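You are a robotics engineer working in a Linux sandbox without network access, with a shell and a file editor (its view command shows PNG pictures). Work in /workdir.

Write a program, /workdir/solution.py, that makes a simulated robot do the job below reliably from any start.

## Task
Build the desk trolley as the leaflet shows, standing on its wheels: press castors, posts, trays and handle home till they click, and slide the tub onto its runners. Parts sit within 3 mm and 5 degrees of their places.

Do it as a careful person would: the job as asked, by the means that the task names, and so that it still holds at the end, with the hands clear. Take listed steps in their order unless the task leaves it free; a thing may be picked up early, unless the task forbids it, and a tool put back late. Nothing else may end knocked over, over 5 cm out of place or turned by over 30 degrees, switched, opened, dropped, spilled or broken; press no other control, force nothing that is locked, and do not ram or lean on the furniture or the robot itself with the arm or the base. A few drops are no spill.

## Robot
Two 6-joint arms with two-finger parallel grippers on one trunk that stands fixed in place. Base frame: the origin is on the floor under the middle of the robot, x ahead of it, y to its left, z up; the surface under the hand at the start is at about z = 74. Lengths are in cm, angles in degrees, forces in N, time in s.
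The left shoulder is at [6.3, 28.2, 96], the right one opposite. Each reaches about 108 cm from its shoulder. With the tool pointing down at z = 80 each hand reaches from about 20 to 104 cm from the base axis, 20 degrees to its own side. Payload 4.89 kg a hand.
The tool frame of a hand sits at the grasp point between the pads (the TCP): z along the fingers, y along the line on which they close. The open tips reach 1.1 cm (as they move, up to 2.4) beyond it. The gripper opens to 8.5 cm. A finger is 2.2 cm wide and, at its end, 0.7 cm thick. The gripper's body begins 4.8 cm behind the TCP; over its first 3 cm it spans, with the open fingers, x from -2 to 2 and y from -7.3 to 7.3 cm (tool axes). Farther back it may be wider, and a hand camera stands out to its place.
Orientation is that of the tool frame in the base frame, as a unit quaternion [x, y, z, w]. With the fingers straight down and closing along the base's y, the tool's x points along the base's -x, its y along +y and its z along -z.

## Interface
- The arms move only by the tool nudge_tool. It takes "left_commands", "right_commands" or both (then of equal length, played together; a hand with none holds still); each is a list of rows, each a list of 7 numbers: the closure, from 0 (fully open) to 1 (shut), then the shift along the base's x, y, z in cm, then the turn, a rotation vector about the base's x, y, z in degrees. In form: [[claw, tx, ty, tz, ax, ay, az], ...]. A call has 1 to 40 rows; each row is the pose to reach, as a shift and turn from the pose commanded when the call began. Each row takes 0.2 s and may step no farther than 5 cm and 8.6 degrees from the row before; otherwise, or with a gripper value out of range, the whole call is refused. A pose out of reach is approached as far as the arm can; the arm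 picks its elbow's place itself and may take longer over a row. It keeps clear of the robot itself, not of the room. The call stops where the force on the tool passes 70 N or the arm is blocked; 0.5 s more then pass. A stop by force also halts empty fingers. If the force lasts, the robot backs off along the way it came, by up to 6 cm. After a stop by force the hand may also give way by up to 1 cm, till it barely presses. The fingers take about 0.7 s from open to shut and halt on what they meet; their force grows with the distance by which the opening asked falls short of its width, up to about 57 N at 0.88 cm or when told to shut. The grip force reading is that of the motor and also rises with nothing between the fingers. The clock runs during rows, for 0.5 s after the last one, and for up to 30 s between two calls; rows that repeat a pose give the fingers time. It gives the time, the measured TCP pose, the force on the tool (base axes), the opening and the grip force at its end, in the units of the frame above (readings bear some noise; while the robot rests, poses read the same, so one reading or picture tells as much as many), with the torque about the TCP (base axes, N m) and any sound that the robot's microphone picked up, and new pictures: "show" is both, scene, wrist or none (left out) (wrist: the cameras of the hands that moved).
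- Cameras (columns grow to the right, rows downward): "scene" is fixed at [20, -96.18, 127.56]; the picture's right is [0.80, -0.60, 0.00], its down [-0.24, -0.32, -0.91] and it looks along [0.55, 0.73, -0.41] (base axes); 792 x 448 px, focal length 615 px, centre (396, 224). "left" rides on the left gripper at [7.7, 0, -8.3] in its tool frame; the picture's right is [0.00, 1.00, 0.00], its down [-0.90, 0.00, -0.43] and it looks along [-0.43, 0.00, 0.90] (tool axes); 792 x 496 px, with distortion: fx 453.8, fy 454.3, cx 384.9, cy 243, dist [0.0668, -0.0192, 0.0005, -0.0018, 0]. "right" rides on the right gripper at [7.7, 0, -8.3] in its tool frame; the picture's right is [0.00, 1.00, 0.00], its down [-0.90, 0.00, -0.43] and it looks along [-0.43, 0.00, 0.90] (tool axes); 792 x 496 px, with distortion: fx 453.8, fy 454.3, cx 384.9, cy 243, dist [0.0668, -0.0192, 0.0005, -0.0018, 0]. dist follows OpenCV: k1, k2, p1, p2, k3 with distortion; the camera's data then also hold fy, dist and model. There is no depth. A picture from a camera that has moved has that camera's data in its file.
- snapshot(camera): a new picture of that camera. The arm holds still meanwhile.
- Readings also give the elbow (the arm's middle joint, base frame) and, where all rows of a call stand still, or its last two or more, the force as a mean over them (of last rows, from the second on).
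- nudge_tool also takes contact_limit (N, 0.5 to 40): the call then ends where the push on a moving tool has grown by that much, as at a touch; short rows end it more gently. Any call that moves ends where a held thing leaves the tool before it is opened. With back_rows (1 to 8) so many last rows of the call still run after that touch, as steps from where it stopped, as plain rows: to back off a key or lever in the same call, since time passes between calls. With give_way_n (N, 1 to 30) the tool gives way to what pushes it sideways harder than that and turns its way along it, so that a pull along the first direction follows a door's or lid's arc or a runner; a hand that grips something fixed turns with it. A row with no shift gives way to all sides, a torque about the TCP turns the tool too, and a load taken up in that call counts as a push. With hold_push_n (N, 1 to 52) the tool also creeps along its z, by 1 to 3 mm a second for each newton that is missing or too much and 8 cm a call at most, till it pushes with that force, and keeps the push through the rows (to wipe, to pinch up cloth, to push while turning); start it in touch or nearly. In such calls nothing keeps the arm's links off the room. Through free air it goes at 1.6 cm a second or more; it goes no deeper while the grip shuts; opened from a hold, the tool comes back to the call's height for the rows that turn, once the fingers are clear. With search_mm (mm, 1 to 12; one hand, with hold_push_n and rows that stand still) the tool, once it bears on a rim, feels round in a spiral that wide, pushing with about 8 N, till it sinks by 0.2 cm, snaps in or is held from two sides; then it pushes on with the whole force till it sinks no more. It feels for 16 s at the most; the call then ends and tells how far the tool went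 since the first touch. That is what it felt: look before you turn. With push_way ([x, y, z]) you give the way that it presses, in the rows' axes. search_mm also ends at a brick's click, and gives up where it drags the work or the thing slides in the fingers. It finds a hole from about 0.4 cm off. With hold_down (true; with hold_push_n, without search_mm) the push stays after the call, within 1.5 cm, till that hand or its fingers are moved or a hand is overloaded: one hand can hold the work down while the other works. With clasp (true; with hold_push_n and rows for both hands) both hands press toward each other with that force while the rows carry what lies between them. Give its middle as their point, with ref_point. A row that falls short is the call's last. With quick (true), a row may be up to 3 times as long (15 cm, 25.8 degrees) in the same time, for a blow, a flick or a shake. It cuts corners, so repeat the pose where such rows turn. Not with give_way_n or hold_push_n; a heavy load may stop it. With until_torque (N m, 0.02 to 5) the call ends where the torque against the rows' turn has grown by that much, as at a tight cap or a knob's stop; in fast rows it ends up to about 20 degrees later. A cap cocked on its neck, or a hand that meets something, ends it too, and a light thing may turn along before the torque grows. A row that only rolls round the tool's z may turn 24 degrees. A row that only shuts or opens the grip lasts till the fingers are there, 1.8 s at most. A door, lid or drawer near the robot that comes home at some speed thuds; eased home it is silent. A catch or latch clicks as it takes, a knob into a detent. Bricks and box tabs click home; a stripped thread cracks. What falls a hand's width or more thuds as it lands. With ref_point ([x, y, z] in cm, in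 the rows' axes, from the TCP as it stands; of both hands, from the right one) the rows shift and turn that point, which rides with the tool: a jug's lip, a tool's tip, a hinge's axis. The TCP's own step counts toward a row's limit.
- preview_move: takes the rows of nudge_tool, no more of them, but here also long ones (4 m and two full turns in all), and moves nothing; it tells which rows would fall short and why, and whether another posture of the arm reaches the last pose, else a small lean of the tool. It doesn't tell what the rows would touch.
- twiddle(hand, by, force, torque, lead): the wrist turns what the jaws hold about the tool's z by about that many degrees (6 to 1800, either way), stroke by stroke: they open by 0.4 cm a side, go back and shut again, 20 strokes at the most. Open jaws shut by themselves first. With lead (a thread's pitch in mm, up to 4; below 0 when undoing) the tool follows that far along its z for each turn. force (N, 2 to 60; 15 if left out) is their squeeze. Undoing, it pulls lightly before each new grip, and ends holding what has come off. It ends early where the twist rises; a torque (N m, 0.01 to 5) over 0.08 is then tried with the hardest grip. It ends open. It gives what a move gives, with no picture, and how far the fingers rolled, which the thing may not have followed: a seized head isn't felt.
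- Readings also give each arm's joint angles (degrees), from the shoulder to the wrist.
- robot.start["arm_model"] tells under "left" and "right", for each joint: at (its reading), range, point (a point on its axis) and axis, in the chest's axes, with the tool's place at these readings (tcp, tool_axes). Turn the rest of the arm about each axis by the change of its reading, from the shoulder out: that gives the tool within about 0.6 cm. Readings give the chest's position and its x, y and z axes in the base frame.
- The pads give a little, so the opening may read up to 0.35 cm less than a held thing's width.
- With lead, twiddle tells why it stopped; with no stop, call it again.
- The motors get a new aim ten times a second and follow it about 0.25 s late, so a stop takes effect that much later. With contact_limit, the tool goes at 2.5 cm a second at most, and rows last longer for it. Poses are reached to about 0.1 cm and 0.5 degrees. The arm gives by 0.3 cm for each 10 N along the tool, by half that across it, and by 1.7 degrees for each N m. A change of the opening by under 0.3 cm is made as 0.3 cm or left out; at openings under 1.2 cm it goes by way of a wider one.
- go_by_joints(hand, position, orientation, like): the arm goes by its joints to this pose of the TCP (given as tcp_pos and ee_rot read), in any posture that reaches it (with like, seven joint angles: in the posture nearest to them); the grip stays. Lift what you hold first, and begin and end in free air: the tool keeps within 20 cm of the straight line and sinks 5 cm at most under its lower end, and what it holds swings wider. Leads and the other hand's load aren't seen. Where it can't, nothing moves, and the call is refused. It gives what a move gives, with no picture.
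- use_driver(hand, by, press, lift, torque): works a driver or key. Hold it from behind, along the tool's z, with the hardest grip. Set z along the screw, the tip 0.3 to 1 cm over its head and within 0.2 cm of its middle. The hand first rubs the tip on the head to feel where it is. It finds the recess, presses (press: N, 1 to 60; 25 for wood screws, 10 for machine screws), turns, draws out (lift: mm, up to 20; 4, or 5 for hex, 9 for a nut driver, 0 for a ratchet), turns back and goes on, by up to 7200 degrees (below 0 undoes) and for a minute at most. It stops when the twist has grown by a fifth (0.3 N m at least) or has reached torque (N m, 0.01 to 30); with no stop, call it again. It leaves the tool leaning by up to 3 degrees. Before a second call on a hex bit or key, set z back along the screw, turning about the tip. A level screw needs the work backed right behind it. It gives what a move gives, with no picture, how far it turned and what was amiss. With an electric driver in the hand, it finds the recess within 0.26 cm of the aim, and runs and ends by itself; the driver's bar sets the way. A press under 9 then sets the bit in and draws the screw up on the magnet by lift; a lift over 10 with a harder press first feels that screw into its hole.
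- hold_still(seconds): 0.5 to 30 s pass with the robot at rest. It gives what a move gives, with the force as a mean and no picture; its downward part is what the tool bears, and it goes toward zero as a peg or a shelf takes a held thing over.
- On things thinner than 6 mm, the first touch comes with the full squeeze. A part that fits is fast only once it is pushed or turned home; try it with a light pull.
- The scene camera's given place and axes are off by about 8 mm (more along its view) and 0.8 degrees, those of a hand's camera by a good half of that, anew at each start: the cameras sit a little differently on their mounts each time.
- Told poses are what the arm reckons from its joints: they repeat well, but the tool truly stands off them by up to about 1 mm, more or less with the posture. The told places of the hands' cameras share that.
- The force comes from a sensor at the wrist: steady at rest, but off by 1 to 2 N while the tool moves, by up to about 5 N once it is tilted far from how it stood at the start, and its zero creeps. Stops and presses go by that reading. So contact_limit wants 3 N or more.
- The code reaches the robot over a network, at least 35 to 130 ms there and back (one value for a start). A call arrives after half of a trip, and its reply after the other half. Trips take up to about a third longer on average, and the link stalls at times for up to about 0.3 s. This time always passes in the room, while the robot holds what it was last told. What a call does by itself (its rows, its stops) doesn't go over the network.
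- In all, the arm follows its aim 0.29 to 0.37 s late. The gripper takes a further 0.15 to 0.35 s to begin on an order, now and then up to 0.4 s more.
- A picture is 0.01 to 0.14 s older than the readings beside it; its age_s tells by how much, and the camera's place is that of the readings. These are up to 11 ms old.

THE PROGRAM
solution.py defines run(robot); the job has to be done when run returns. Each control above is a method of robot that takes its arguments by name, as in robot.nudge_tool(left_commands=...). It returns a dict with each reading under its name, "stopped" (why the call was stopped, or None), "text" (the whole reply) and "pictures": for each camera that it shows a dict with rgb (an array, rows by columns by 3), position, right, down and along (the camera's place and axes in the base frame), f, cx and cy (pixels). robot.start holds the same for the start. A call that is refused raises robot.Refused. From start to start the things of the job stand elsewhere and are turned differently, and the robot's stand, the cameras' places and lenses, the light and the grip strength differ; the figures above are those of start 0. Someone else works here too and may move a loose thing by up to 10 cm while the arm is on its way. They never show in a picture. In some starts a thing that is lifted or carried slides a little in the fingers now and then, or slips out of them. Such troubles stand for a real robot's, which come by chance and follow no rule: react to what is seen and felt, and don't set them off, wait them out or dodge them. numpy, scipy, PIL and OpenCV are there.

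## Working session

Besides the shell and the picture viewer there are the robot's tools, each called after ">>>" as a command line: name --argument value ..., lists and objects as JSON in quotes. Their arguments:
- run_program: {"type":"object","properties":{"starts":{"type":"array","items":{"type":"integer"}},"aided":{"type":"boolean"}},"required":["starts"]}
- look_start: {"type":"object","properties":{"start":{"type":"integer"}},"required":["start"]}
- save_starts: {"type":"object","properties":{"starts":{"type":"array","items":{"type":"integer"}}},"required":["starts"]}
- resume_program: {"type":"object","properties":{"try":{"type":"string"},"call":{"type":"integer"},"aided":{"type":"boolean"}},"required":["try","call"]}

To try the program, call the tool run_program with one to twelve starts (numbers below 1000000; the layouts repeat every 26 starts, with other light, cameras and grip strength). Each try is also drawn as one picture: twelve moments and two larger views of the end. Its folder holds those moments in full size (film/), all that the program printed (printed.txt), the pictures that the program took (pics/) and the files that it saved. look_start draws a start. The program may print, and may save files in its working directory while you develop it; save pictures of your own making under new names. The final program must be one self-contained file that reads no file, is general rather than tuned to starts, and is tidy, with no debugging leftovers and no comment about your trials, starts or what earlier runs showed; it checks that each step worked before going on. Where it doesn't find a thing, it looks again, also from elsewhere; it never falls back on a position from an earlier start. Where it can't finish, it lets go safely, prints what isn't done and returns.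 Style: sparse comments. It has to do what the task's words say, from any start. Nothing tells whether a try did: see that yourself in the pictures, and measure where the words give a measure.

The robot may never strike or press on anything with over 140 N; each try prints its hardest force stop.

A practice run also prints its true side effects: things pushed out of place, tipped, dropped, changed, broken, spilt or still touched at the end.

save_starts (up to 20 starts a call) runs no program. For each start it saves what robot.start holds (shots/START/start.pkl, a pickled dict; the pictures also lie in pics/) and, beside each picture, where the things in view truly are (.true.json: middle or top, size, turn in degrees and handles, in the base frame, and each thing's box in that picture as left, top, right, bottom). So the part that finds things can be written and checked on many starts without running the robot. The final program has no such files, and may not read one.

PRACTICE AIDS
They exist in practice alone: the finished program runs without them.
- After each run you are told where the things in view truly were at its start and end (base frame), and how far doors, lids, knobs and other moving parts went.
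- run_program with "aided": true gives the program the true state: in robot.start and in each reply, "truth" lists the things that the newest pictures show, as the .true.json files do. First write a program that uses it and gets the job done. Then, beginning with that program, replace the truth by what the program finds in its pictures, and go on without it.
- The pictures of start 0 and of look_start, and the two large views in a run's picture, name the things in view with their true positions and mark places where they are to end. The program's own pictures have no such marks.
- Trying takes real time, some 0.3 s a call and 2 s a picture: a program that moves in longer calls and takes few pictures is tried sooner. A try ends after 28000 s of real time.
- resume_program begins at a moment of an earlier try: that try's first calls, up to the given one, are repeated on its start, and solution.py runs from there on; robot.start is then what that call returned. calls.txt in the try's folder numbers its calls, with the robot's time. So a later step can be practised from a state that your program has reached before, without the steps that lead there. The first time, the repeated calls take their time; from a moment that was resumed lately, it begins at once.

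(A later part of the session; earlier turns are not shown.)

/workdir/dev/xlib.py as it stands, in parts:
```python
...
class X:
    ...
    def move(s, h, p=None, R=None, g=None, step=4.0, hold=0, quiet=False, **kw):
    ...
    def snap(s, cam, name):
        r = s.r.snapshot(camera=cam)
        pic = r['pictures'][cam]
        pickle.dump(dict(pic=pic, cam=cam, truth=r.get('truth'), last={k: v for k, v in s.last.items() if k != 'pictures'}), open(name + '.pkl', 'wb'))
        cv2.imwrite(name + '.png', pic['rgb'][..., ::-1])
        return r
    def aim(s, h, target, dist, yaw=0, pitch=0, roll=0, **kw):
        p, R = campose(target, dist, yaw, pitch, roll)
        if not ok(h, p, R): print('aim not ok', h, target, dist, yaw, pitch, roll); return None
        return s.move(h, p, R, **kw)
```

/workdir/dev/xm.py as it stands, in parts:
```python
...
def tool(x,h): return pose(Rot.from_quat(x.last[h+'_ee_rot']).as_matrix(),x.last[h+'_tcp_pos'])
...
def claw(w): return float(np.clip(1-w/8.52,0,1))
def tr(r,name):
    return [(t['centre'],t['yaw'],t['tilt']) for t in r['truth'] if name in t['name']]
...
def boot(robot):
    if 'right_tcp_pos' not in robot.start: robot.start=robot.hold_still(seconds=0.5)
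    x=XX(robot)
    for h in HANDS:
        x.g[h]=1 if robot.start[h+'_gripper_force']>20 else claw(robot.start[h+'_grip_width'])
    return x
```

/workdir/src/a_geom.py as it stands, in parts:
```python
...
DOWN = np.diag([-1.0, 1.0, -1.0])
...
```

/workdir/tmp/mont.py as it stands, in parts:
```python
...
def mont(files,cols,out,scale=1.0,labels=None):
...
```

```bash
cd /workdir; cat dev/xlib.py dev/xm.py dev/xb.sh dev/e4.py; cat tmp/dv.py tmp/mont.py tmp/truth.py
```

```text
import numpy as np, cv2, pickle, time
from scipy.spatial.transform import Rotation as Rot

DOWN = np.diag([-1.0, 1.0, -1.0])
MIR = np.diag([1.0, -1.0, 1.0])
def rz(d): return Rot.from_euler('z', d, degrees=True).as_matrix()
def ry(d): return Rot.from_euler('y', d, degrees=True).as_matrix()
def rx(d): return Rot.from_euler('x', d, degrees=True).as_matrix()
CAM_T = np.array([7.7, 0, -8.3])
LO = np.array([-170, -95, 2, -66, -170, -175.]); HI = np.array([170, 112, 164, 273, 170, 175.])

def ik(h, p, R):
    p = np.array(p, float)
    if h == 'left': p, R = MIR @ p, MIR @ R @ MIR
    w = p - 24.2 * R[:, 2] - [6, -42, 96]
    rho = np.hypot(w[0], w[1])
    q1 = np.degrees(np.arctan2(w[1], w[0]) - np.arcsin(13.4 / rho))
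    th, b, c = Rot.from_matrix(rz(-q1) @ R @ DOWN).as_euler('YXZ', degrees=True)
    r = np.sqrt(rho ** 2 - 13.4 ** 2) - 10 * np.cos(np.radians(th)); z = w[2] + 10 * np.sin(np.radians(th))
    c4 = (r * r + z * z - 42.5 ** 2 - 39.2 ** 2) / (2 * 42.5 * 39.2)
    if abs(c4) > 1: return None
    q4 = np.arccos(c4)
    q2 = np.arctan2(r, z) - np.arctan2(39.2 * np.sin(q4), 42.5 + 39.2 * np.cos(q4))
    q2, q4 = np.degrees(q2), np.degrees(q4)
    return np.array([q1, q2, q4, q2 + q4 - th, 90 - b, -c])

def fk(h, q):
    th = q[1] + q[2] - q[3]
    a, b = np.radians(q[1]), np.radians(q[1] + q[2])
    R = rz(q[0]) @ ry(th) @ rx(90 - q[4]) @ DOWN @ rz(q[5])
    w = np.array([42.5 * np.sin(a) + 39.2 * np.sin(b), 13.4, 42.5 * np.cos(a) + 39.2 * np.cos(b)]) + ry(th) @ [10, 0, 0]
    p = rz(q[0]) @ w + [6, -42, 96] + 24.2 * R[:, 2]
    return (MIR @ p, MIR @ R @ MIR) if h == 'left' else (p, R)

def ok(h, p, R):
    q = ik(h, p, R)
    return q is not None and (q > LO + 3).all() and (q < HI - 3).all() and q[2] > 10 and q[4] > 8

def campose(target, dist, yaw=0, pitch=0, roll=0):
    Rc = rz(yaw) @ ry(-pitch) @ rz(roll)
    R = Rc @ ry(25.4) @ DOWN
    along = R @ np.array([-0.429, 0, 0.903])
    return np.array(target) - along * dist - R @ CAM_T, R

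class X:
    def __init__(s, robot):
        s.r = robot; s.last = robot.start
        s.p = {}; s.R = {}
        for h in ('left', 'right'): s.sync(h)
        s.g = {h: 0.0 for h in ('left', 'right')}
    def sync(s, h):
        s.p[h] = np.array(s.last[h + '_tcp_pos']); s.R[h] = Rot.from_quat(s.last[h + '_ee_rot']).as_matrix()
    def move(s, h, p=None, R=None, g=None, step=4.0, hold=0, quiet=False, **kw):
        p = s.p[h] if p is None else np.array(p, float)
        R = s.R[h] if R is None else R
        if g is not None: s.g[h] = g
        q0, q1 = ik(h, s.p[h], s.R[h]), ik(h, p, R)
        if q1 is None: print('no ik', h, p); return None
        if q0 is None: q0 = np.delete(np.array(s.last[h + '_joint angles']), 2)
        n = int(max(1, np.ceil(np.linalg.norm(p - s.p[h]) / step)))
        while True:
            Rs = [s.R[h]] + [fk(h, q0 + (q1 - q0) * (i + 1) / n)[1] for i in range(n - 1)] + [R]
            if Rot.from_matrix(R @ s.R[h].T).magnitude() < 0.3: Rs = [Rot.from_rotvec(Rot.from_matrix(R @ s.R[h].T).as_rotvec() * i / n).as_matrix() @ s.R[h] for i in range(n + 1)]
            if max(np.degrees(Rot.from_matrix(Rs[i + 1] @ Rs[i].T).magnitude()) for i in range(n)) < 7: break
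            n += 1
        ps = [s.p[h] + (p - s.p[h]) * i / n for i in range(n + 1)]
        i = 0
        while i < n:
            j = min(n, i + 18)
            rows = [[s.g[h], *(ps[k] - ps[i]), *np.degrees(Rot.from_matrix(Rs[k] @ Rs[i].T).as_rotvec())] for k in range(i + 1, j + 1)]
            if j == n: rows += [rows[-1]] * hold
            s.last = s.r.nudge_tool(**{h + '_commands': [[float(v) for v in r] for r in rows]}, **kw)
            i = j
            if s.last['stopped']: break
        s.p[h], s.R[h] = p, R
        err = np.array(s.last[h + '_tcp_pos']) - p
        if s.last['stopped'] or np.linalg.norm(err) > 2.0 or 'hold_push_n' in kw or 'give_way_n' in kw:
            if not quiet: print('move', h, p.round(2), 'stopped', s.last['stopped'], 'err', err.round(2))
            s.sync(h)
        return s.last
    def st(s, h, tag=''):
        L = s.last
        extra = [l for l in L['text'].split('\n') if not l.startswith(('left_', 'right_', 'chest', 't:', 'left joints', 'right joints'))]
        print(tag, 't', L['t'], h, L[h + '_tcp_pos'], 'cmd', s.p[h].round(2), 'F', L[h + '_ft_force'], 'T', L[h + '_torque'], 'w', L[h + '_grip_width'], L[h + '_gripper_force'], extra)
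    def snap(s, cam, name):
        r = s.r.snapshot(camera=cam)
        pic = r['pictures'][cam]
        pickle.dump(dict(pic=pic, cam=cam, truth=r.get('truth'), last={k: v for k, v in s.last.items() if k != 'pictures'}), open(name + '.pkl', 'wb'))
        cv2.imwrite(name + '.png', pic['rgb'][..., ::-1])
        return r
    def aim(s, h, target, dist, yaw=0, pitch=0, roll=0, **kw):
        p, R = campose(target, dist, yaw, pitch, roll)
        if not ok(h, p, R): print('aim not ok', h, target, dist, yaw, pitch, roll); return None
        return s.move(h, p, R, **kw)
np.set_printoptions(precision=2,suppress=True,linewidth=160)
def m_base(a=9.2,b=5.7,R=1.43,h=2.6,wx=10.34,wy=6.85,r=0.82,h2=3.92,rh=0.384):
    s=Shape().box((-wx,-b+1.3,0),(wx,b-1.3,h),0).box((-a+1.3,-wy,0),(a-1.3,wy,h),0)
    for k in (-1,1):
        for z in (0,h):
            s.line((k*wx,-b+1.5,z),(k*wx,b-1.5,z)); s.line((-a+1.5,k*wy,z),(a-1.5,k*wy,z))
        for j in (-1,1):
            s.rod((k*a,j*b,0),(k*a,j*b,h),R).rod((k*a,j*b,h),(k*a,j*b,h2),r,caps=(0.3,1)).ring((k*a,j*b,h2),Z,rh,3)
    return s
def m_shelf(a=9.2,b=5.7,R=1.43,h=2.6,wx=10.34,wy=6.85,t=0.64,hw=2.55,rh=0.8):
    s=Shape()
    for k in (-1,1):
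        s.box((k*wx,-b+1.3,0),(k*(wx-t),b-1.3,hw)).box((-a+1.3,k*wy,0),(a-1.3,k*(wy-t),hw))
        for j in (-1,1):
            s.rod((k*a,j*b,0),(k*a,j*b,h),R).ring((k*a,j*b,h),Z,rh,3)
    return s
def m_castor(L=1.1,rs=0.38,rc=0.735,tc=0.34,rn=0.69,rn2=0.6,ox=.885,oz=2.34,R=1.425,w=1.33,ri=.956,hx=0.92,hz=2.22,hr=1.52,hw=1.32):
    s=Shape().rod((0,0,-L),(0,0,0),rs,caps=(1,0)).rod((0,0,0),(0,0,tc),rc).rod((0,0,tc),(0,0,1.3),rn,caps=(0,0),r_end=rn2)
    s.rod((ox,-w,oz),(ox,w,oz),R,caps=(1.5,1.5))
    s.rod((hx,-hw,hz),(hx,hw,hz),hr,caps=(.3,.3))
    for k in (-1,1): s.ring((ox,k*w,oz),Y,ri,2)
    return s
def CT(c,yaw,tilt=52.3):
    R=turn(Z,yaw)@turn(Y,tilt); return pose(R,np.array(c)+R[:,2]*0.4)
cams={h:Camera() for h in HANDS}
for h,e in pickle.load(open('/workdir/tmp/cal0.pkl','rb')).items(): cams[h].error=e
def look(x,h,name):
    return View(x.snap(h,name)['pictures'][h],cams[h])
def tool(x,h): return pose(Rot.from_quat(x.last[h+'_ee_rot']).as_matrix(),x.last[h+'_tcp_pos'])
def go(x,h,T,**kw): return x.move(h,T[:3,3],T[:3,:3],**kw)
def claw(w): return float(np.clip(1-w/8.52,0,1))
def tr(r,name):
    return [(t['centre'],t['yaw'],t['tilt']) for t in r['truth'] if name in t['name']]
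AX=np.array([0.885,0,2.34])
def m_hand(w,cam=True):
    tip=2.35-5.7*(1-np.sqrt(1-(max(w/2-0.55,0)/5.7)**2)); s=Shape(); g=w/2
    for k in (-1,1):
        s.box((-1.1,k*g,tip-3.75),(1.1,k*(g+0.7),tip))
        s.box((-0.7,k*(g+0.7),tip-3.75),(0.7,k*(g+1.35),tip-0.6))
        s.box((-1.4,k*(g+0.1),tip-5.6),(1.4,k*(g+2.8),tip-3.7))
        s.rod((0,k*(g+2.0),tip-4.8),(0,k*(4.9+0.08*w),-7.2-0.25*w),1.2)
        s.rod((0,k*(g+0.9),tip-5.0),(0,k*1.3,-8),1.1)
    s.box((-2,-4.2,-10.5),(2,4.2,-4.9))
    s.rod((0,0,-19),(0,0,-10),3.8)
    s.box((-5.4,-1.7,-12),(-2.9,1.7,-8.2))
    if cam: s.box((6.2,-1.7,-11.5),(9.9,1.7,-8.0)).rod((3.5,0,-12.3),(7.5,0,-10.3),0.7)
    return s

def heard(x): return [l for l in x.last['text'].split('\n') if not l.startswith(('left','right','chest','t:'))]
def F(x,h): return np.array(x.last[h+'_ft_force'])
def boot(robot):
    if 'right_tcp_pos' not in robot.start: robot.start=robot.hold_still(seconds=0.5)
    x=XX(robot)
    for h in HANDS:
        x.g[h]=1 if robot.start[h+'_gripper_force']>20 else claw(robot.start[h+'_grip_width'])
    return x
#!/bin/bash
# experiment build: src parts + xlib + given file
cd /workdir; cat src/a_*.py src/b_*.py src/d_*.py > solution.py; sed 's/class X:/class XX:/' dev/xlib.py >> solution.py; cat dev/xm.py $1 >> solution.py
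def run(robot):
    x=boot(robot); h='left'
    x.move('right',[50,-35,100],DOWN)
    P=np.array([63.65,18.3,84.3])
    R=rz(-2+45)@DOWN
    x.move(h,P+[0,0,5],R,g=claw(3.6)); x.move(h,P+[0,0,-1.2],R,step=2,hold=1); look(x,h,'p_at')
    x.move(h,g=1,hold=5); x.st(h,'grip')
    x.move(h,P+[0,0,4]); x.st(h,'lift'); look(x,h,'p_own')
    x.move(h,[60,5,98],DOWN)
    x.aim('right',[60,5,92],24,75,80); look(x,'right','p_side')
    x.move(h,[60,5,98],rz(-90)@ry(-50)@DOWN); look(x,'right','p_under')
    x.move('right',[50,-35,100],DOWN)
    x.move(h,[60,5,98],DOWN)
    S=flat(92.59,26.9,74,-25.82); hole=apply(S,(-9.2,-5.7,2.6)); print(hole)
    x.move(h,hole+[0,0,20]); x.move(h,hole+[0,0,8.5+1]); look(x,h,'p_above'); f0=F(x,h)
    for dz in np.arange(0.2,-3.2,-0.3):
        x.move(h,hole+[0,0,8.5+dz],hold=1); print(round(dz,1),tool(x,h)[:3,3]-hole-[0,0,8.5],F(x,h)-f0,heard(x))
        if (F(x,h)-f0)[2]>45 or heard(x): break
    x.move(h,tool(x,h)[:3,3]); x.move(h,g=claw(4),hold=4); x.move(h,x.p[h]+[0,0,6]); r=x.snap(h,'p_in'); print([t for t in tr(r,'post') if t[0][0]>75],tr(r,'shelf'))
    # shelf underside
    G=S@pose(rz(90)@DOWN,(0,0,0)); G=pose(S[:3,:3]@DOWN,apply(S,(-3,6.55,2.6+0.5)))
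    go(x,h,shifted(G,[0,0,12]),g=claw(3)); go(x,h,G,step=2,hold=1); x.move(h,g=1,hold=5); x.st(h,'shelf'); held=inv(tool(x,h))@S
    go(x,h,shifted(G,[0,0,22])); x.st(h,'lift'); look(x,h,'s_own')
    x.move(h,[62,18,110],DOWN); x.move(h,[58,12,108],rx(-65)@DOWN)
    c=apply(tool(x,h)@held,(0,0,0)); x.aim('right',c,30,80,85); r=x.snap('right','s_under'); print(tr(r,'shelf'),c)
    x.move('right',[50,-35,100],DOWN)
    x.move(h,[58,18,110],DOWN); x.move(h,[45,50,110],DOWN)
    h='right'
    S=flat(93.85,-50.8,75.1,162); G=pose(rz(-18)@DOWN,apply(S,(3,6.55,2.6+0.5)))
    go(x,h,shifted(G,[0,0,12]),g=claw(3)); go(x,h,G,step=2,hold=1); x.move(h,g=1,hold=5); x.st(h,'top'); held=inv(tool(x,h))@S
    go(x,h,shifted(G,[0,0,15])); look(x,h,'t_own')
    x.move(h,[62,-25,105],DOWN); x.move(h,[58,-12,105],rx(65)@DOWN)
    c=apply(tool(x,h)@held,(0,0,0)); print(c)
    pickle.dump(held,open('held.pkl','wb'))
import sys,pickle,glob,json,os
sys.path.insert(0,'/workdir/tmp')
from mont import mont
def load_src(names,g):
    for n in names:
        f=glob.glob(f'/workdir/src/{n}_*.py')[0]
        exec(compile(open(f).read(),f,'exec'),g)
import numpy as np, cv2
np.set_printoptions(precision=3,suppress=True,linewidth=160)
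def overlay(v,items,k=1,step=0.15,around=None,size=120,flip=False,color=(0,0,255)):
    im=cv2.resize(np.clip(v.image[...,::-1]*1.15,0,255).astype(np.uint8),None,fx=k,fy=k,interpolation=cv2.INTER_CUBIC)
    for sh,T in items:
        Ti=np.linalg.inv(T)
        P,_,_=sh.edges(Ti[:3,:3]@v.eye+Ti[:3,3],step)
        for u in v.project(P@T[:3,:3].T+T[:3,3]):
            x,y=int(round((u[0]+.5)*k-.5)),int(round((u[1]+.5)*k-.5))
            if 0<=x<im.shape[1] and 0<=y<im.shape[0]: im[y:y+1+(k>2),x:x+1+(k>2)]=color
    if around is not None:
        c=v.project(np.array([around],float))[0]*k
        im=cv2.getRectSubPix(im,(int(size*k),int(size*k)),(round(c[0])-.5,round(c[1])-.5))
    return im[::-1,::-1].copy() if flip else im
PAL=np.array([(0,128,0),(255,120,0),(150,255,255),(0,80,200),(0,0,0),(200,200,200)],np.uint8)
def fit_dims(G,make,p0,views,Ts,its=6,reach=2,fixed=(),others=()):
    """fit shape parameters by finite differences of edge positions"""
    p=dict(p0); keys=[k for k in p if k not in fixed]
    for it in range(its):
        JJ=[];rr=[];ww=[]
        sh=make(**p)
        alt=[make(**{**p,k:p[k]+0.01}) for k in keys]
        from scipy.spatial import cKDTree
        for v in views:
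          for T in Ts:
            P,n,t,w,s=G['match_edges'](v,sh,T,reach,None,others)
            if len(P)==0: continue
            uv=v.project(G['apply'](T,P)); miss=t-(uv*n).sum(1)
            eye=G['apply'](G['inv'](T),v.eye); J=[]
            for a in alt:
                P2,al,_=a.edges(eye,0.03)
                d,i=cKDTree(P2).query(P)
                Q=P2[i]+al[i]*((P-P2[i])*al[i]).sum(1)[:,None]
                j=((v.project(G['apply'](T,Q))-uv)*n).sum(1)/0.01
                J.append(np.where(d<0.04,j,0))
            JJ.append(np.array(J).T); rr.append(miss); ww.append(w*s/(1+(miss/(reach/2.5))**2)**2)
        J,r,w=np.vstack(JJ),np.concatenate(rr),np.concatenate(ww)
        x=np.linalg.solve(J.T@(J*w[:,None])+np.eye(len(keys))*300,J.T@(w*r))
        for k,d in zip(keys,x): p[k]+=d
    return p
import sys,cv2,numpy as np
def mont(files,cols,out,scale=1.0,labels=None):
    ims=[cv2.imread(f) if isinstance(f,str) else f for f in files]
    h=max(i.shape[0] for i in ims);w=max(i.shape[1] for i in ims)
    rows=(len(ims)+cols-1)//cols
    M=np.zeros((rows*h,cols*w,3),np.uint8)
    for k,i in enumerate(ims):
        i=i.copy()
        if labels: cv2.putText(i,str(labels[k]),(5,25),0,0.8,(0,0,255),2)
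        M[k//cols*h:k//cols*h+i.shape[0],k%cols*w:k%cols*w+i.shape[1]]=i
    if scale!=1: M=cv2.resize(M,None,fx=scale,fy=scale,interpolation=cv2.INTER_AREA if scale<1 else cv2.INTER_CUBIC)
    cv2.imwrite(out,M)
import json,glob,pickle
def truth(s):
    T={}
    for f in glob.glob(f'/workdir/shots/{s}/pics/*.true.json'):
        for t in json.load(open(f))['things']:
            T[(t['name'],tuple(t['centre']))]=t
    return list(T.values())
if __name__=='__main__':
  for s in range(32):
    d=pickle.load(open(f'/workdir/shots/{s}/start.pkl','rb'))
    print('==',s,d['left_tcp_pos'],d['right_tcp_pos'],d['chest position'],d['chest axes'][0], d['pictures']['scene']['position'], d['pictures']['left']['f'])
    T=truth(s)
    o=''
    for n in ['base','shelf','top','tub','handle','castor']:
        for t in T:
            if n in t['name']: o+=f" {n}:{t['centre']},{t['yaw']:.0f},{t['tilt']};"
    print(o)
    P=[t for t in T if 'post' in t['name']]
    if P: print('  posts',len(P),P[0]['centre'],P[0]['yaw'], set(t['name'] for t in T)-{'desk trolley base','desk trolley shelf','desk trolley top','small hanging tub','small push handle','small castor','short post'})
```

```bash
cd /workdir; ls runs/009_start0 runs/009_start0/*/ | head -80; cat runs/009_start0/printed.txt; python -c "
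import sys; sys.path.insert(0,'tmp')
from mont import mont
d='runs/009_start0/'
mont([d+n+'.png' for n in ['p_own','p_side','p_under','s_under','s_own','t_own']],2,'tmp/a.png')
"
```

```text
runs/009_start0:
calls.txt
film
film.png
held.pkl
p_above.pkl
p_above.png
p_at.pkl
p_at.png
p_in.pkl
p_in.png
p_own.pkl
p_own.png
p_side.pkl
p_side.png
p_under.pkl
p_under.png
pics
printed.txt
s_own.pkl
s_own.png
s_under.pkl
s_under.png
solution.py
t_own.pkl
t_own.png

runs/009_start0/film/:
00_0s.png
01_5s.png
02_19s.png
03_26s.png
04_32s.png
05_38s.png
06_51s.png
07_59s.png
08_66s.png
09_72s.png
10_84s.png
11_87s.png

runs/009_start0/pics/:
000_left.json
000_left.png
000_right.json
000_right.png
000_scene.json
000_scene.png
005_left.json
005_left.png
008_left.json
008_left.png
012_right.json
012_right.png
015_right.json
015_right.png
021_left.json
021_left.png
038_left.json
038_left.png
044_left.json
044_left.png
049_right.json
049_right.png
060_right.json
060_right.png
grip t 7.9 left [63.65, 18.28, 83.1] cmd [63.65 18.3  83.1 ] F [0.2, 0.4, 0.6] T [-0.06, 0.01, 0.01] w 1.99 56.7 []
lift t 9.0 left [63.64, 18.25, 88.27] cmd [63.65 18.3  88.3 ] F [0.4, -0.1, -0.7] T [0.01, 0.04, -0.01] w 1.99 56.8 []
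[81.83 25.78 76.6 ]
0.2 [0.02 0.01 0.25] [-0.1  0.   0.5] []
-0.1 [ 0.01  0.01 -0.06] [-0.1 -0.4 -0.1] []
-0.4 [ 0.01 -0.01 -0.39] [0.1 0.1 0.1] []
-0.7 [ 0.   -0.02 -0.67] [-0.1  0.3  0.2] []
-1.0 [ 0.02 -0.01 -0.97] [-0.3  0.1  0.2] []
-1.3 [ 0.02  0.   -1.09] [-0.9  0.1  4.5] []
-1.6 [ 0.04  0.   -1.1 ] [-2.2  0.1 10.2] []
-1.9 [ 0.05  0.01 -1.1 ] [-3.3  0.4 16. ] []
-2.2 [ 0.03  0.03 -1.11] [-3.2 -0.4 21. ] []
-2.5 [ 0.06 -0.01 -1.21] [-7.3  0.2 26. ] ['heard: snap']
[([81.9, 25.8, 80.3], -135.0, 0)] [([92.7, 26.9, 75.3], -26.0, 0)]
shelf t 51.1 left [92.7, 34.1, 77.12] cmd [92.74 34.1  77.1 ] F [0.0, -0.2, 0.3] T [0.1, -0.17, 0.02] w 0.65 56.1 []
lift t 53.0 left [92.71, 34.05, 99.16] cmd [92.74 34.1  99.1 ] F [-0.4, 0.1, -2.1] T [0.07, -0.07, -0.02] w 0.65 56.2 []
[([61.1, 7.6, 113.1], 0.0, 65)] [ 61.07   6.41 112.63]
top t 79.4 right [88.97, -56.09, 78.19] cmd [ 88.97 -56.1   78.2 ] F [0.3, 0.1, -0.3] T [-0.08, 0.11, 0.0] w 0.65 56.4 []
[ 61.02  -6.49 109.62]
```

View /workdir/tmp/a.png

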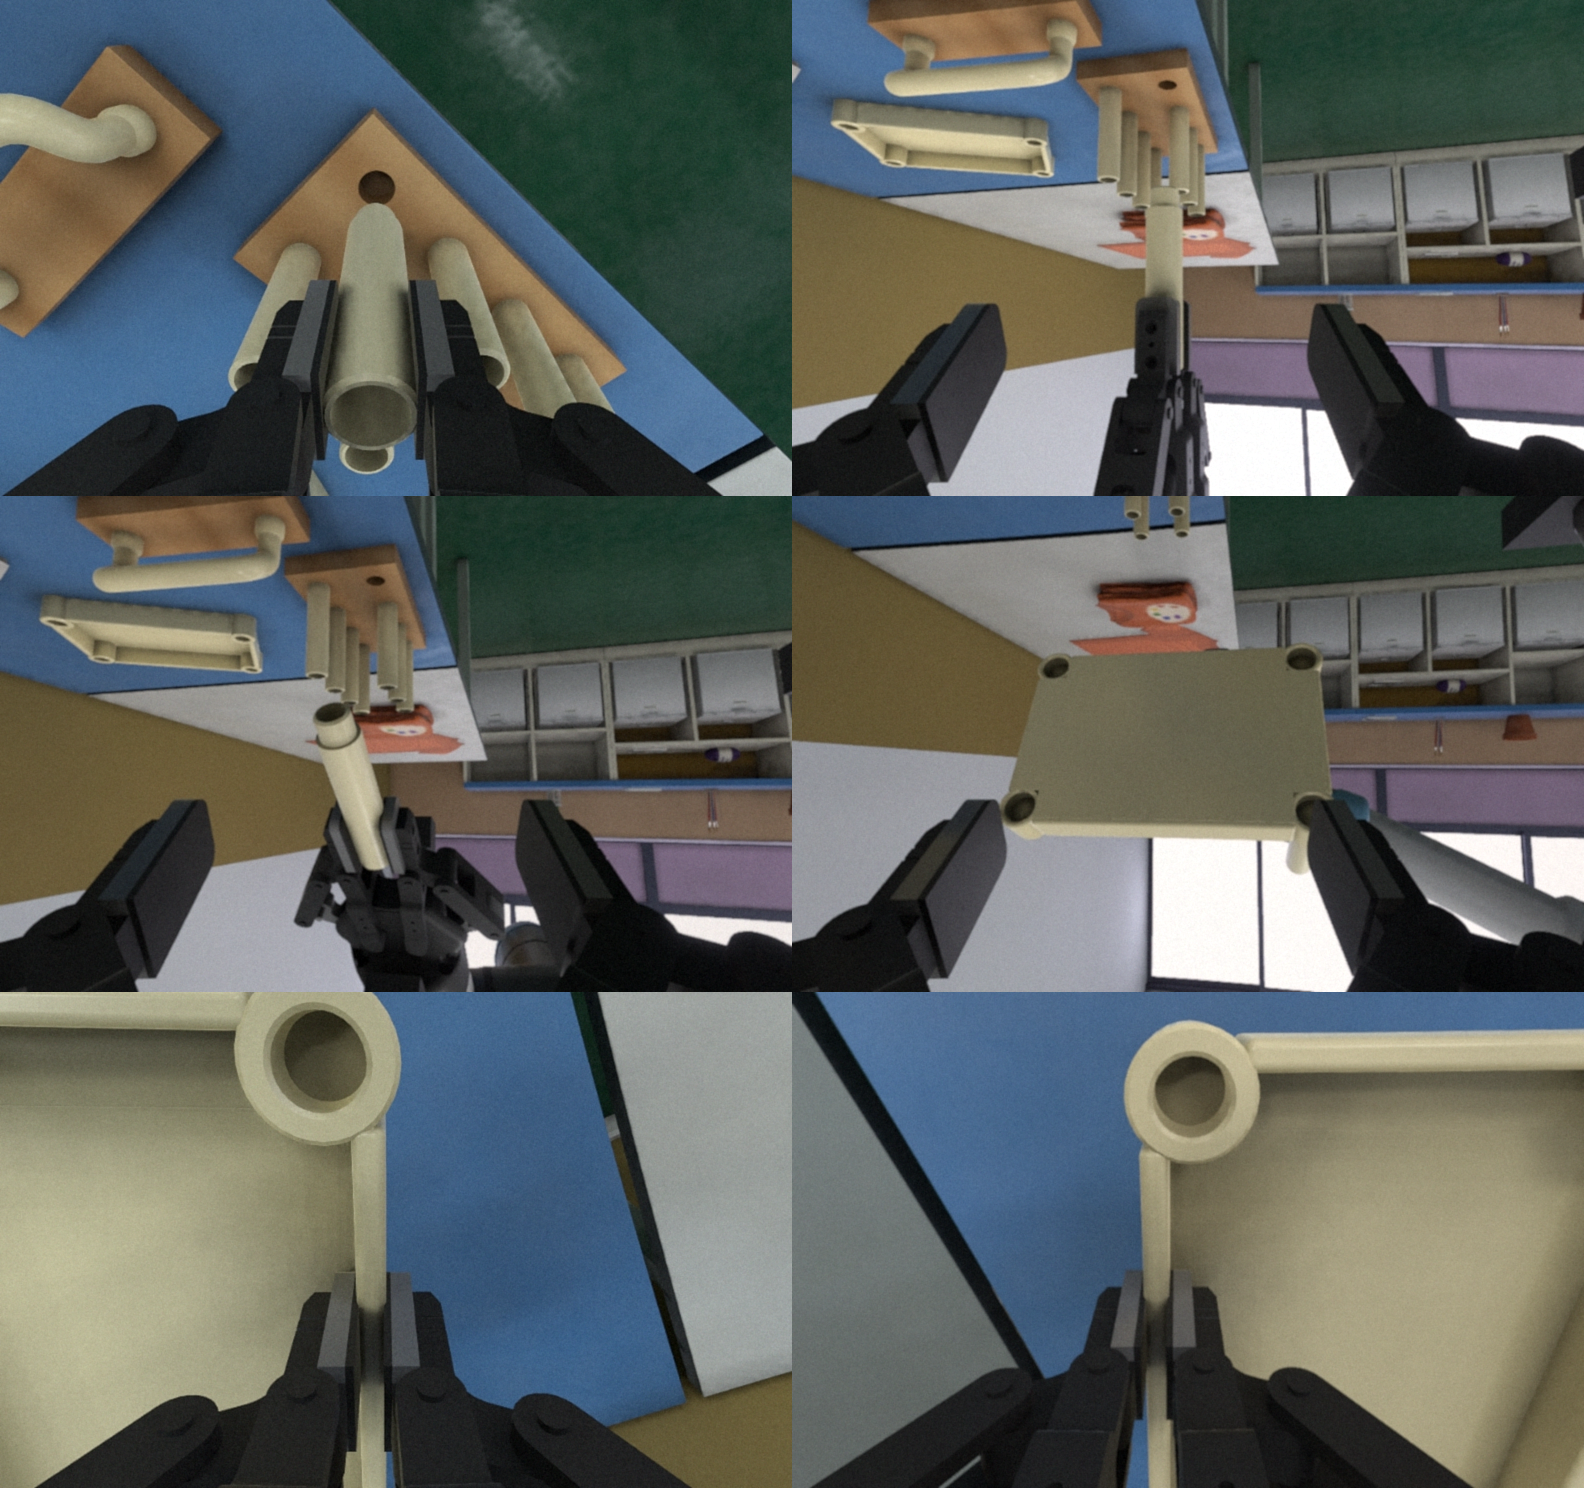

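View /workdir/start0/pics/000_scene.png

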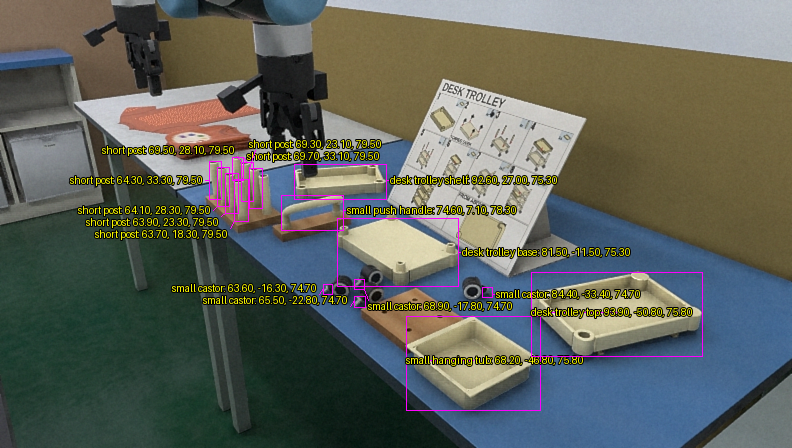

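```bash
cd /workdir; tail -5 runs/009_start0/calls.txt; cat > dev/e5.py <<'EOF'
def run(robot):
    x=boot(robot)
    c=np.array([61.02,-6.49,109.62])
    # put the shelf down with the left, then look with the left
    h='left'
    x.move(h,[70,45,100],DOWN); x.move(h,[88,40,90],DOWN); x.move(h,[88,40,77.15],DOWN,step=2); x.move(h,g=claw(3),hold=4); x.move(h,[88,40,100]); x.move(h,[55,35,105],DOWN,g=0)
    for i,(d,yaw,pit) in enumerate([(26,-80,85),(24,-60,90),(24,-110,80),(22,-85,60),(22,-85,110)]):
        if x.aim(h,c,d,yaw,pit) is not None: r=x.snap(h,'t_under%d'%i); print(i,tr(r,'top'))
    print(tool(x,'right'))
EOF
dev/xb.sh dev/e5.py; python -c "
import cv2
a=cv2.imread('runs/009_start0/p_side.png')[150:330,320:430]; b=cv2.imread('runs/009_start0/p_under.png')[180:360,290:400]; c=cv2.imread('runs/009_start0/s_under.png')[130:400,190:560]
import numpy as np
a=cv2.resize(np.hstack([a,b]),None,fx=4,fy=4,interpolation=cv2.INTER_CUBIC); c=cv2.resize(c,None,fx=720/270,fy=720/270,interpolation=cv2.INTER_CUBIC)
cv2.imwrite('tmp/a.png',np.hstack([a,c[:720]]))"
```

```text
46 79.4 s nudge_tool
47 81.1 s nudge_tool
48 81.2 s snapshot
49 84.1 s nudge_tool
50 86.8 s nudge_tool
```

View /workdir/tmp/a.png

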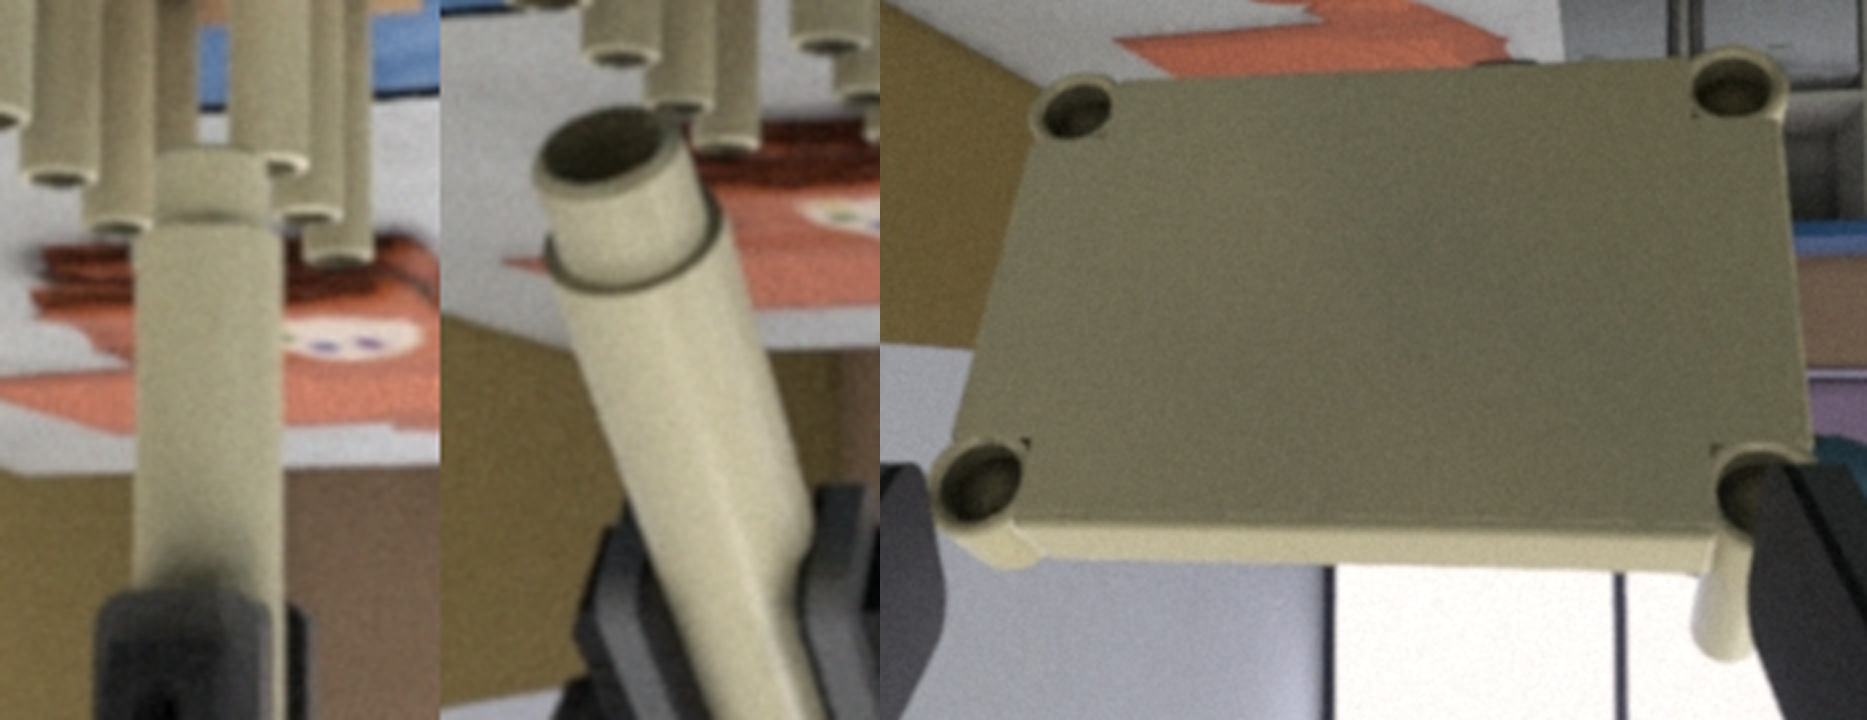

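>>> resume_program --try "009_start0" --call 50

```text
start 0: the program crashed; ended at 105 s after 8 calls; force stops 0; side effects: dt top is still touched; picture: runs/010_start0/film.png
truly, at the start (base frame, cm): desk trolley base middle [81.5, -11.5, 75.3], turned -90.0 degrees; small hanging tub middle [68.2, -46.8, 75.8], turned -91.0 degrees; small castor middle [65.5, -22.8, 74.7], turned -5.0 degrees; small castor middle [68.9, -17.8, 74.7], turned -5.0 degrees; small castor middle [84.4, -33.4, 74.7], turned 143.0 degrees; small castor middle [63.6, -16.3, 74.7], turned -46.0 degrees; short post middle [64.3, 33.3, 79.5], turned -92.0 degrees; short post middle [64.1, 28.3, 79.5], turned -92.0 degrees; short post middle [63.9, 23.3, 79.5], turned -92.0 degrees; short post middle [63.7, 18.3, 79.5], turned -92.0 degrees; desk trolley shelf middle [92.6, 27.0, 75.3], turned -26.0 degrees; desk trolley top middle [93.9, -50.8, 75.8], turned 162.0 degrees; small push handle middle [74.6, 7.1, 78.3], turned -94.0 degrees; short post middle [69.7, 33.1, 79.5], turned -92.0 degrees; short post middle [69.5, 28.1, 79.5], turned -92.0 degrees; short post middle [69.3, 23.1, 79.5], turned -92.0 degrees
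truly, at the end (base frame, cm): desk trolley base middle [81.5, -11.5, 75.3], turned -90.0 degrees; small hanging tub middle [68.2, -46.8, 75.8], turned -91.0 degrees; small castor middle [65.5, -22.8, 74.7], turned -5.0 degrees; small castor middle [68.9, -17.8, 74.7], turned -5.0 degrees; small castor middle [84.4, -33.4, 74.7], turned 143.0 degrees; small castor middle [63.6, -16.3, 74.7], turned -46.0 degrees; short post middle [64.3, 33.3, 79.5], turned -92.0 degrees; short post middle [64.1, 28.3, 79.5], turned -92.0 degrees; short post middle [63.9, 23.3, 79.5], turned -92.0 degrees; short post middle [81.9, 27.8, 80.3], turned -109.0 degrees; desk trolley shelf middle [91.1, 33.5, 75.3], turned 0.0 degrees; desk trolley top middle [61.1, -7.2, 109.9], turned -180.0 degrees; small push handle middle [74.6, 7.1, 78.3], turned -94.0 degrees; short post middle [69.7, 33.1, 79.5], turned -92.0 degrees; short post middle [69.5, 28.1, 79.5], turned -92.0 degrees; short post middle [69.3, 23.1, 79.5], turned -92.0 degrees
Traceback (most recent call last):
  File "solution.py", line 567, in run
    if x.aim(h,c,d,yaw,pit) is not None: r=x.snap(h,'t_under%d'%i); print(i,tr(r,'top'))
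                                                                            ~~^^^^^^^^^
  File "solution.py", line 536, in tr
    return [(t['centre'],t['yaw'],t['tilt']) for t in r['truth'] if name in t['name']]
                                                      ~^^^^^^^^^
KeyError: 'truth'
```

>>> resume_program --try "009_start0" --call 50 --aided true

```text
start 0: the program ran to its end; ended at 111 s after 14 calls; force stops 0; side effects: dt top is still touched; picture: runs/011_start0/film.png
truly, at the start (base frame, cm): desk trolley base middle [81.5, -11.5, 75.3], turned -90.0 degrees; small hanging tub middle [68.2, -46.8, 75.8], turned -91.0 degrees; small castor middle [65.5, -22.8, 74.7], turned -5.0 degrees; small castor middle [68.9, -17.8, 74.7], turned -5.0 degrees; small castor middle [84.4, -33.4, 74.7], turned 143.0 degrees; small castor middle [63.6, -16.3, 74.7], turned -46.0 degrees; short post middle [64.3, 33.3, 79.5], turned -92.0 degrees; short post middle [64.1, 28.3, 79.5], turned -92.0 degrees; short post middle [63.9, 23.3, 79.5], turned -92.0 degrees; short post middle [63.7, 18.3, 79.5], turned -92.0 degrees; desk trolley shelf middle [92.6, 27.0, 75.3], turned -26.0 degrees; desk trolley top middle [93.9, -50.8, 75.8], turned 162.0 degrees; small push handle middle [74.6, 7.1, 78.3], turned -94.0 degrees; short post middle [69.7, 33.1, 79.5], turned -92.0 degrees; short post middle [69.5, 28.1, 79.5], turned -92.0 degrees; short post middle [69.3, 23.1, 79.5], turned -92.0 degrees
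truly, at the end (base frame, cm): desk trolley base middle [81.5, -11.5, 75.3], turned -90.0 degrees; small hanging tub middle [68.2, -46.8, 75.8], turned -91.0 degrees; small castor middle [65.5, -22.8, 74.7], turned -5.0 degrees; small castor middle [68.9, -17.8, 74.7], turned -5.0 degrees; small castor middle [84.4, -33.4, 74.7], turned 143.0 degrees; small castor middle [63.6, -16.3, 74.7], turned -46.0 degrees; short post middle [64.3, 33.3, 79.5], turned -92.0 degrees; short post middle [64.1, 28.3, 79.5], turned -92.0 degrees; short post middle [63.9, 23.3, 79.5], turned -92.0 degrees; short post middle [81.9, 27.8, 80.3], turned -109.0 degrees; desk trolley shelf middle [91.1, 33.5, 75.3], turned 0.0 degrees; desk trolley top middle [61.0, -7.2, 109.9], turned -180.0 degrees; small push handle middle [74.6, 7.1, 78.3], turned -94.0 degrees; short post middle [69.7, 33.1, 79.5], turned -92.0 degrees; short post middle [69.5, 28.1, 79.5], turned -92.0 degrees; short post middle [69.3, 23.1, 79.5], turned -92.0 degrees
0 [([61.1, -7.2, 109.9], -180.0, 65)]
1 [([61.1, -7.2, 109.9], -180.0, 65)]
2 [([61.1, -7.2, 109.9], -180.0, 65)]
3 [([61.1, -7.2, 109.9], -180.0, 65)]
aim not ok left [ 61.02  -6.49 109.62] 22 -85 110 0
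[[ -1.     0.     0.    58.  ]
 [  0.     0.42   0.91 -12.02]
 [  0.     0.91  -0.42 104.99]
 [  0.     0.     0.     1.  ]]
```

```bash
cd /workdir; python -c "
import sys; sys.path.insert(0,'tmp')
from mont import mont
d='runs/011_start0/'
mont([d+'t_under%d.png'%i for i in range(4)],2,'tmp/a.png',1.25)
"
```

```text
(no output)
```

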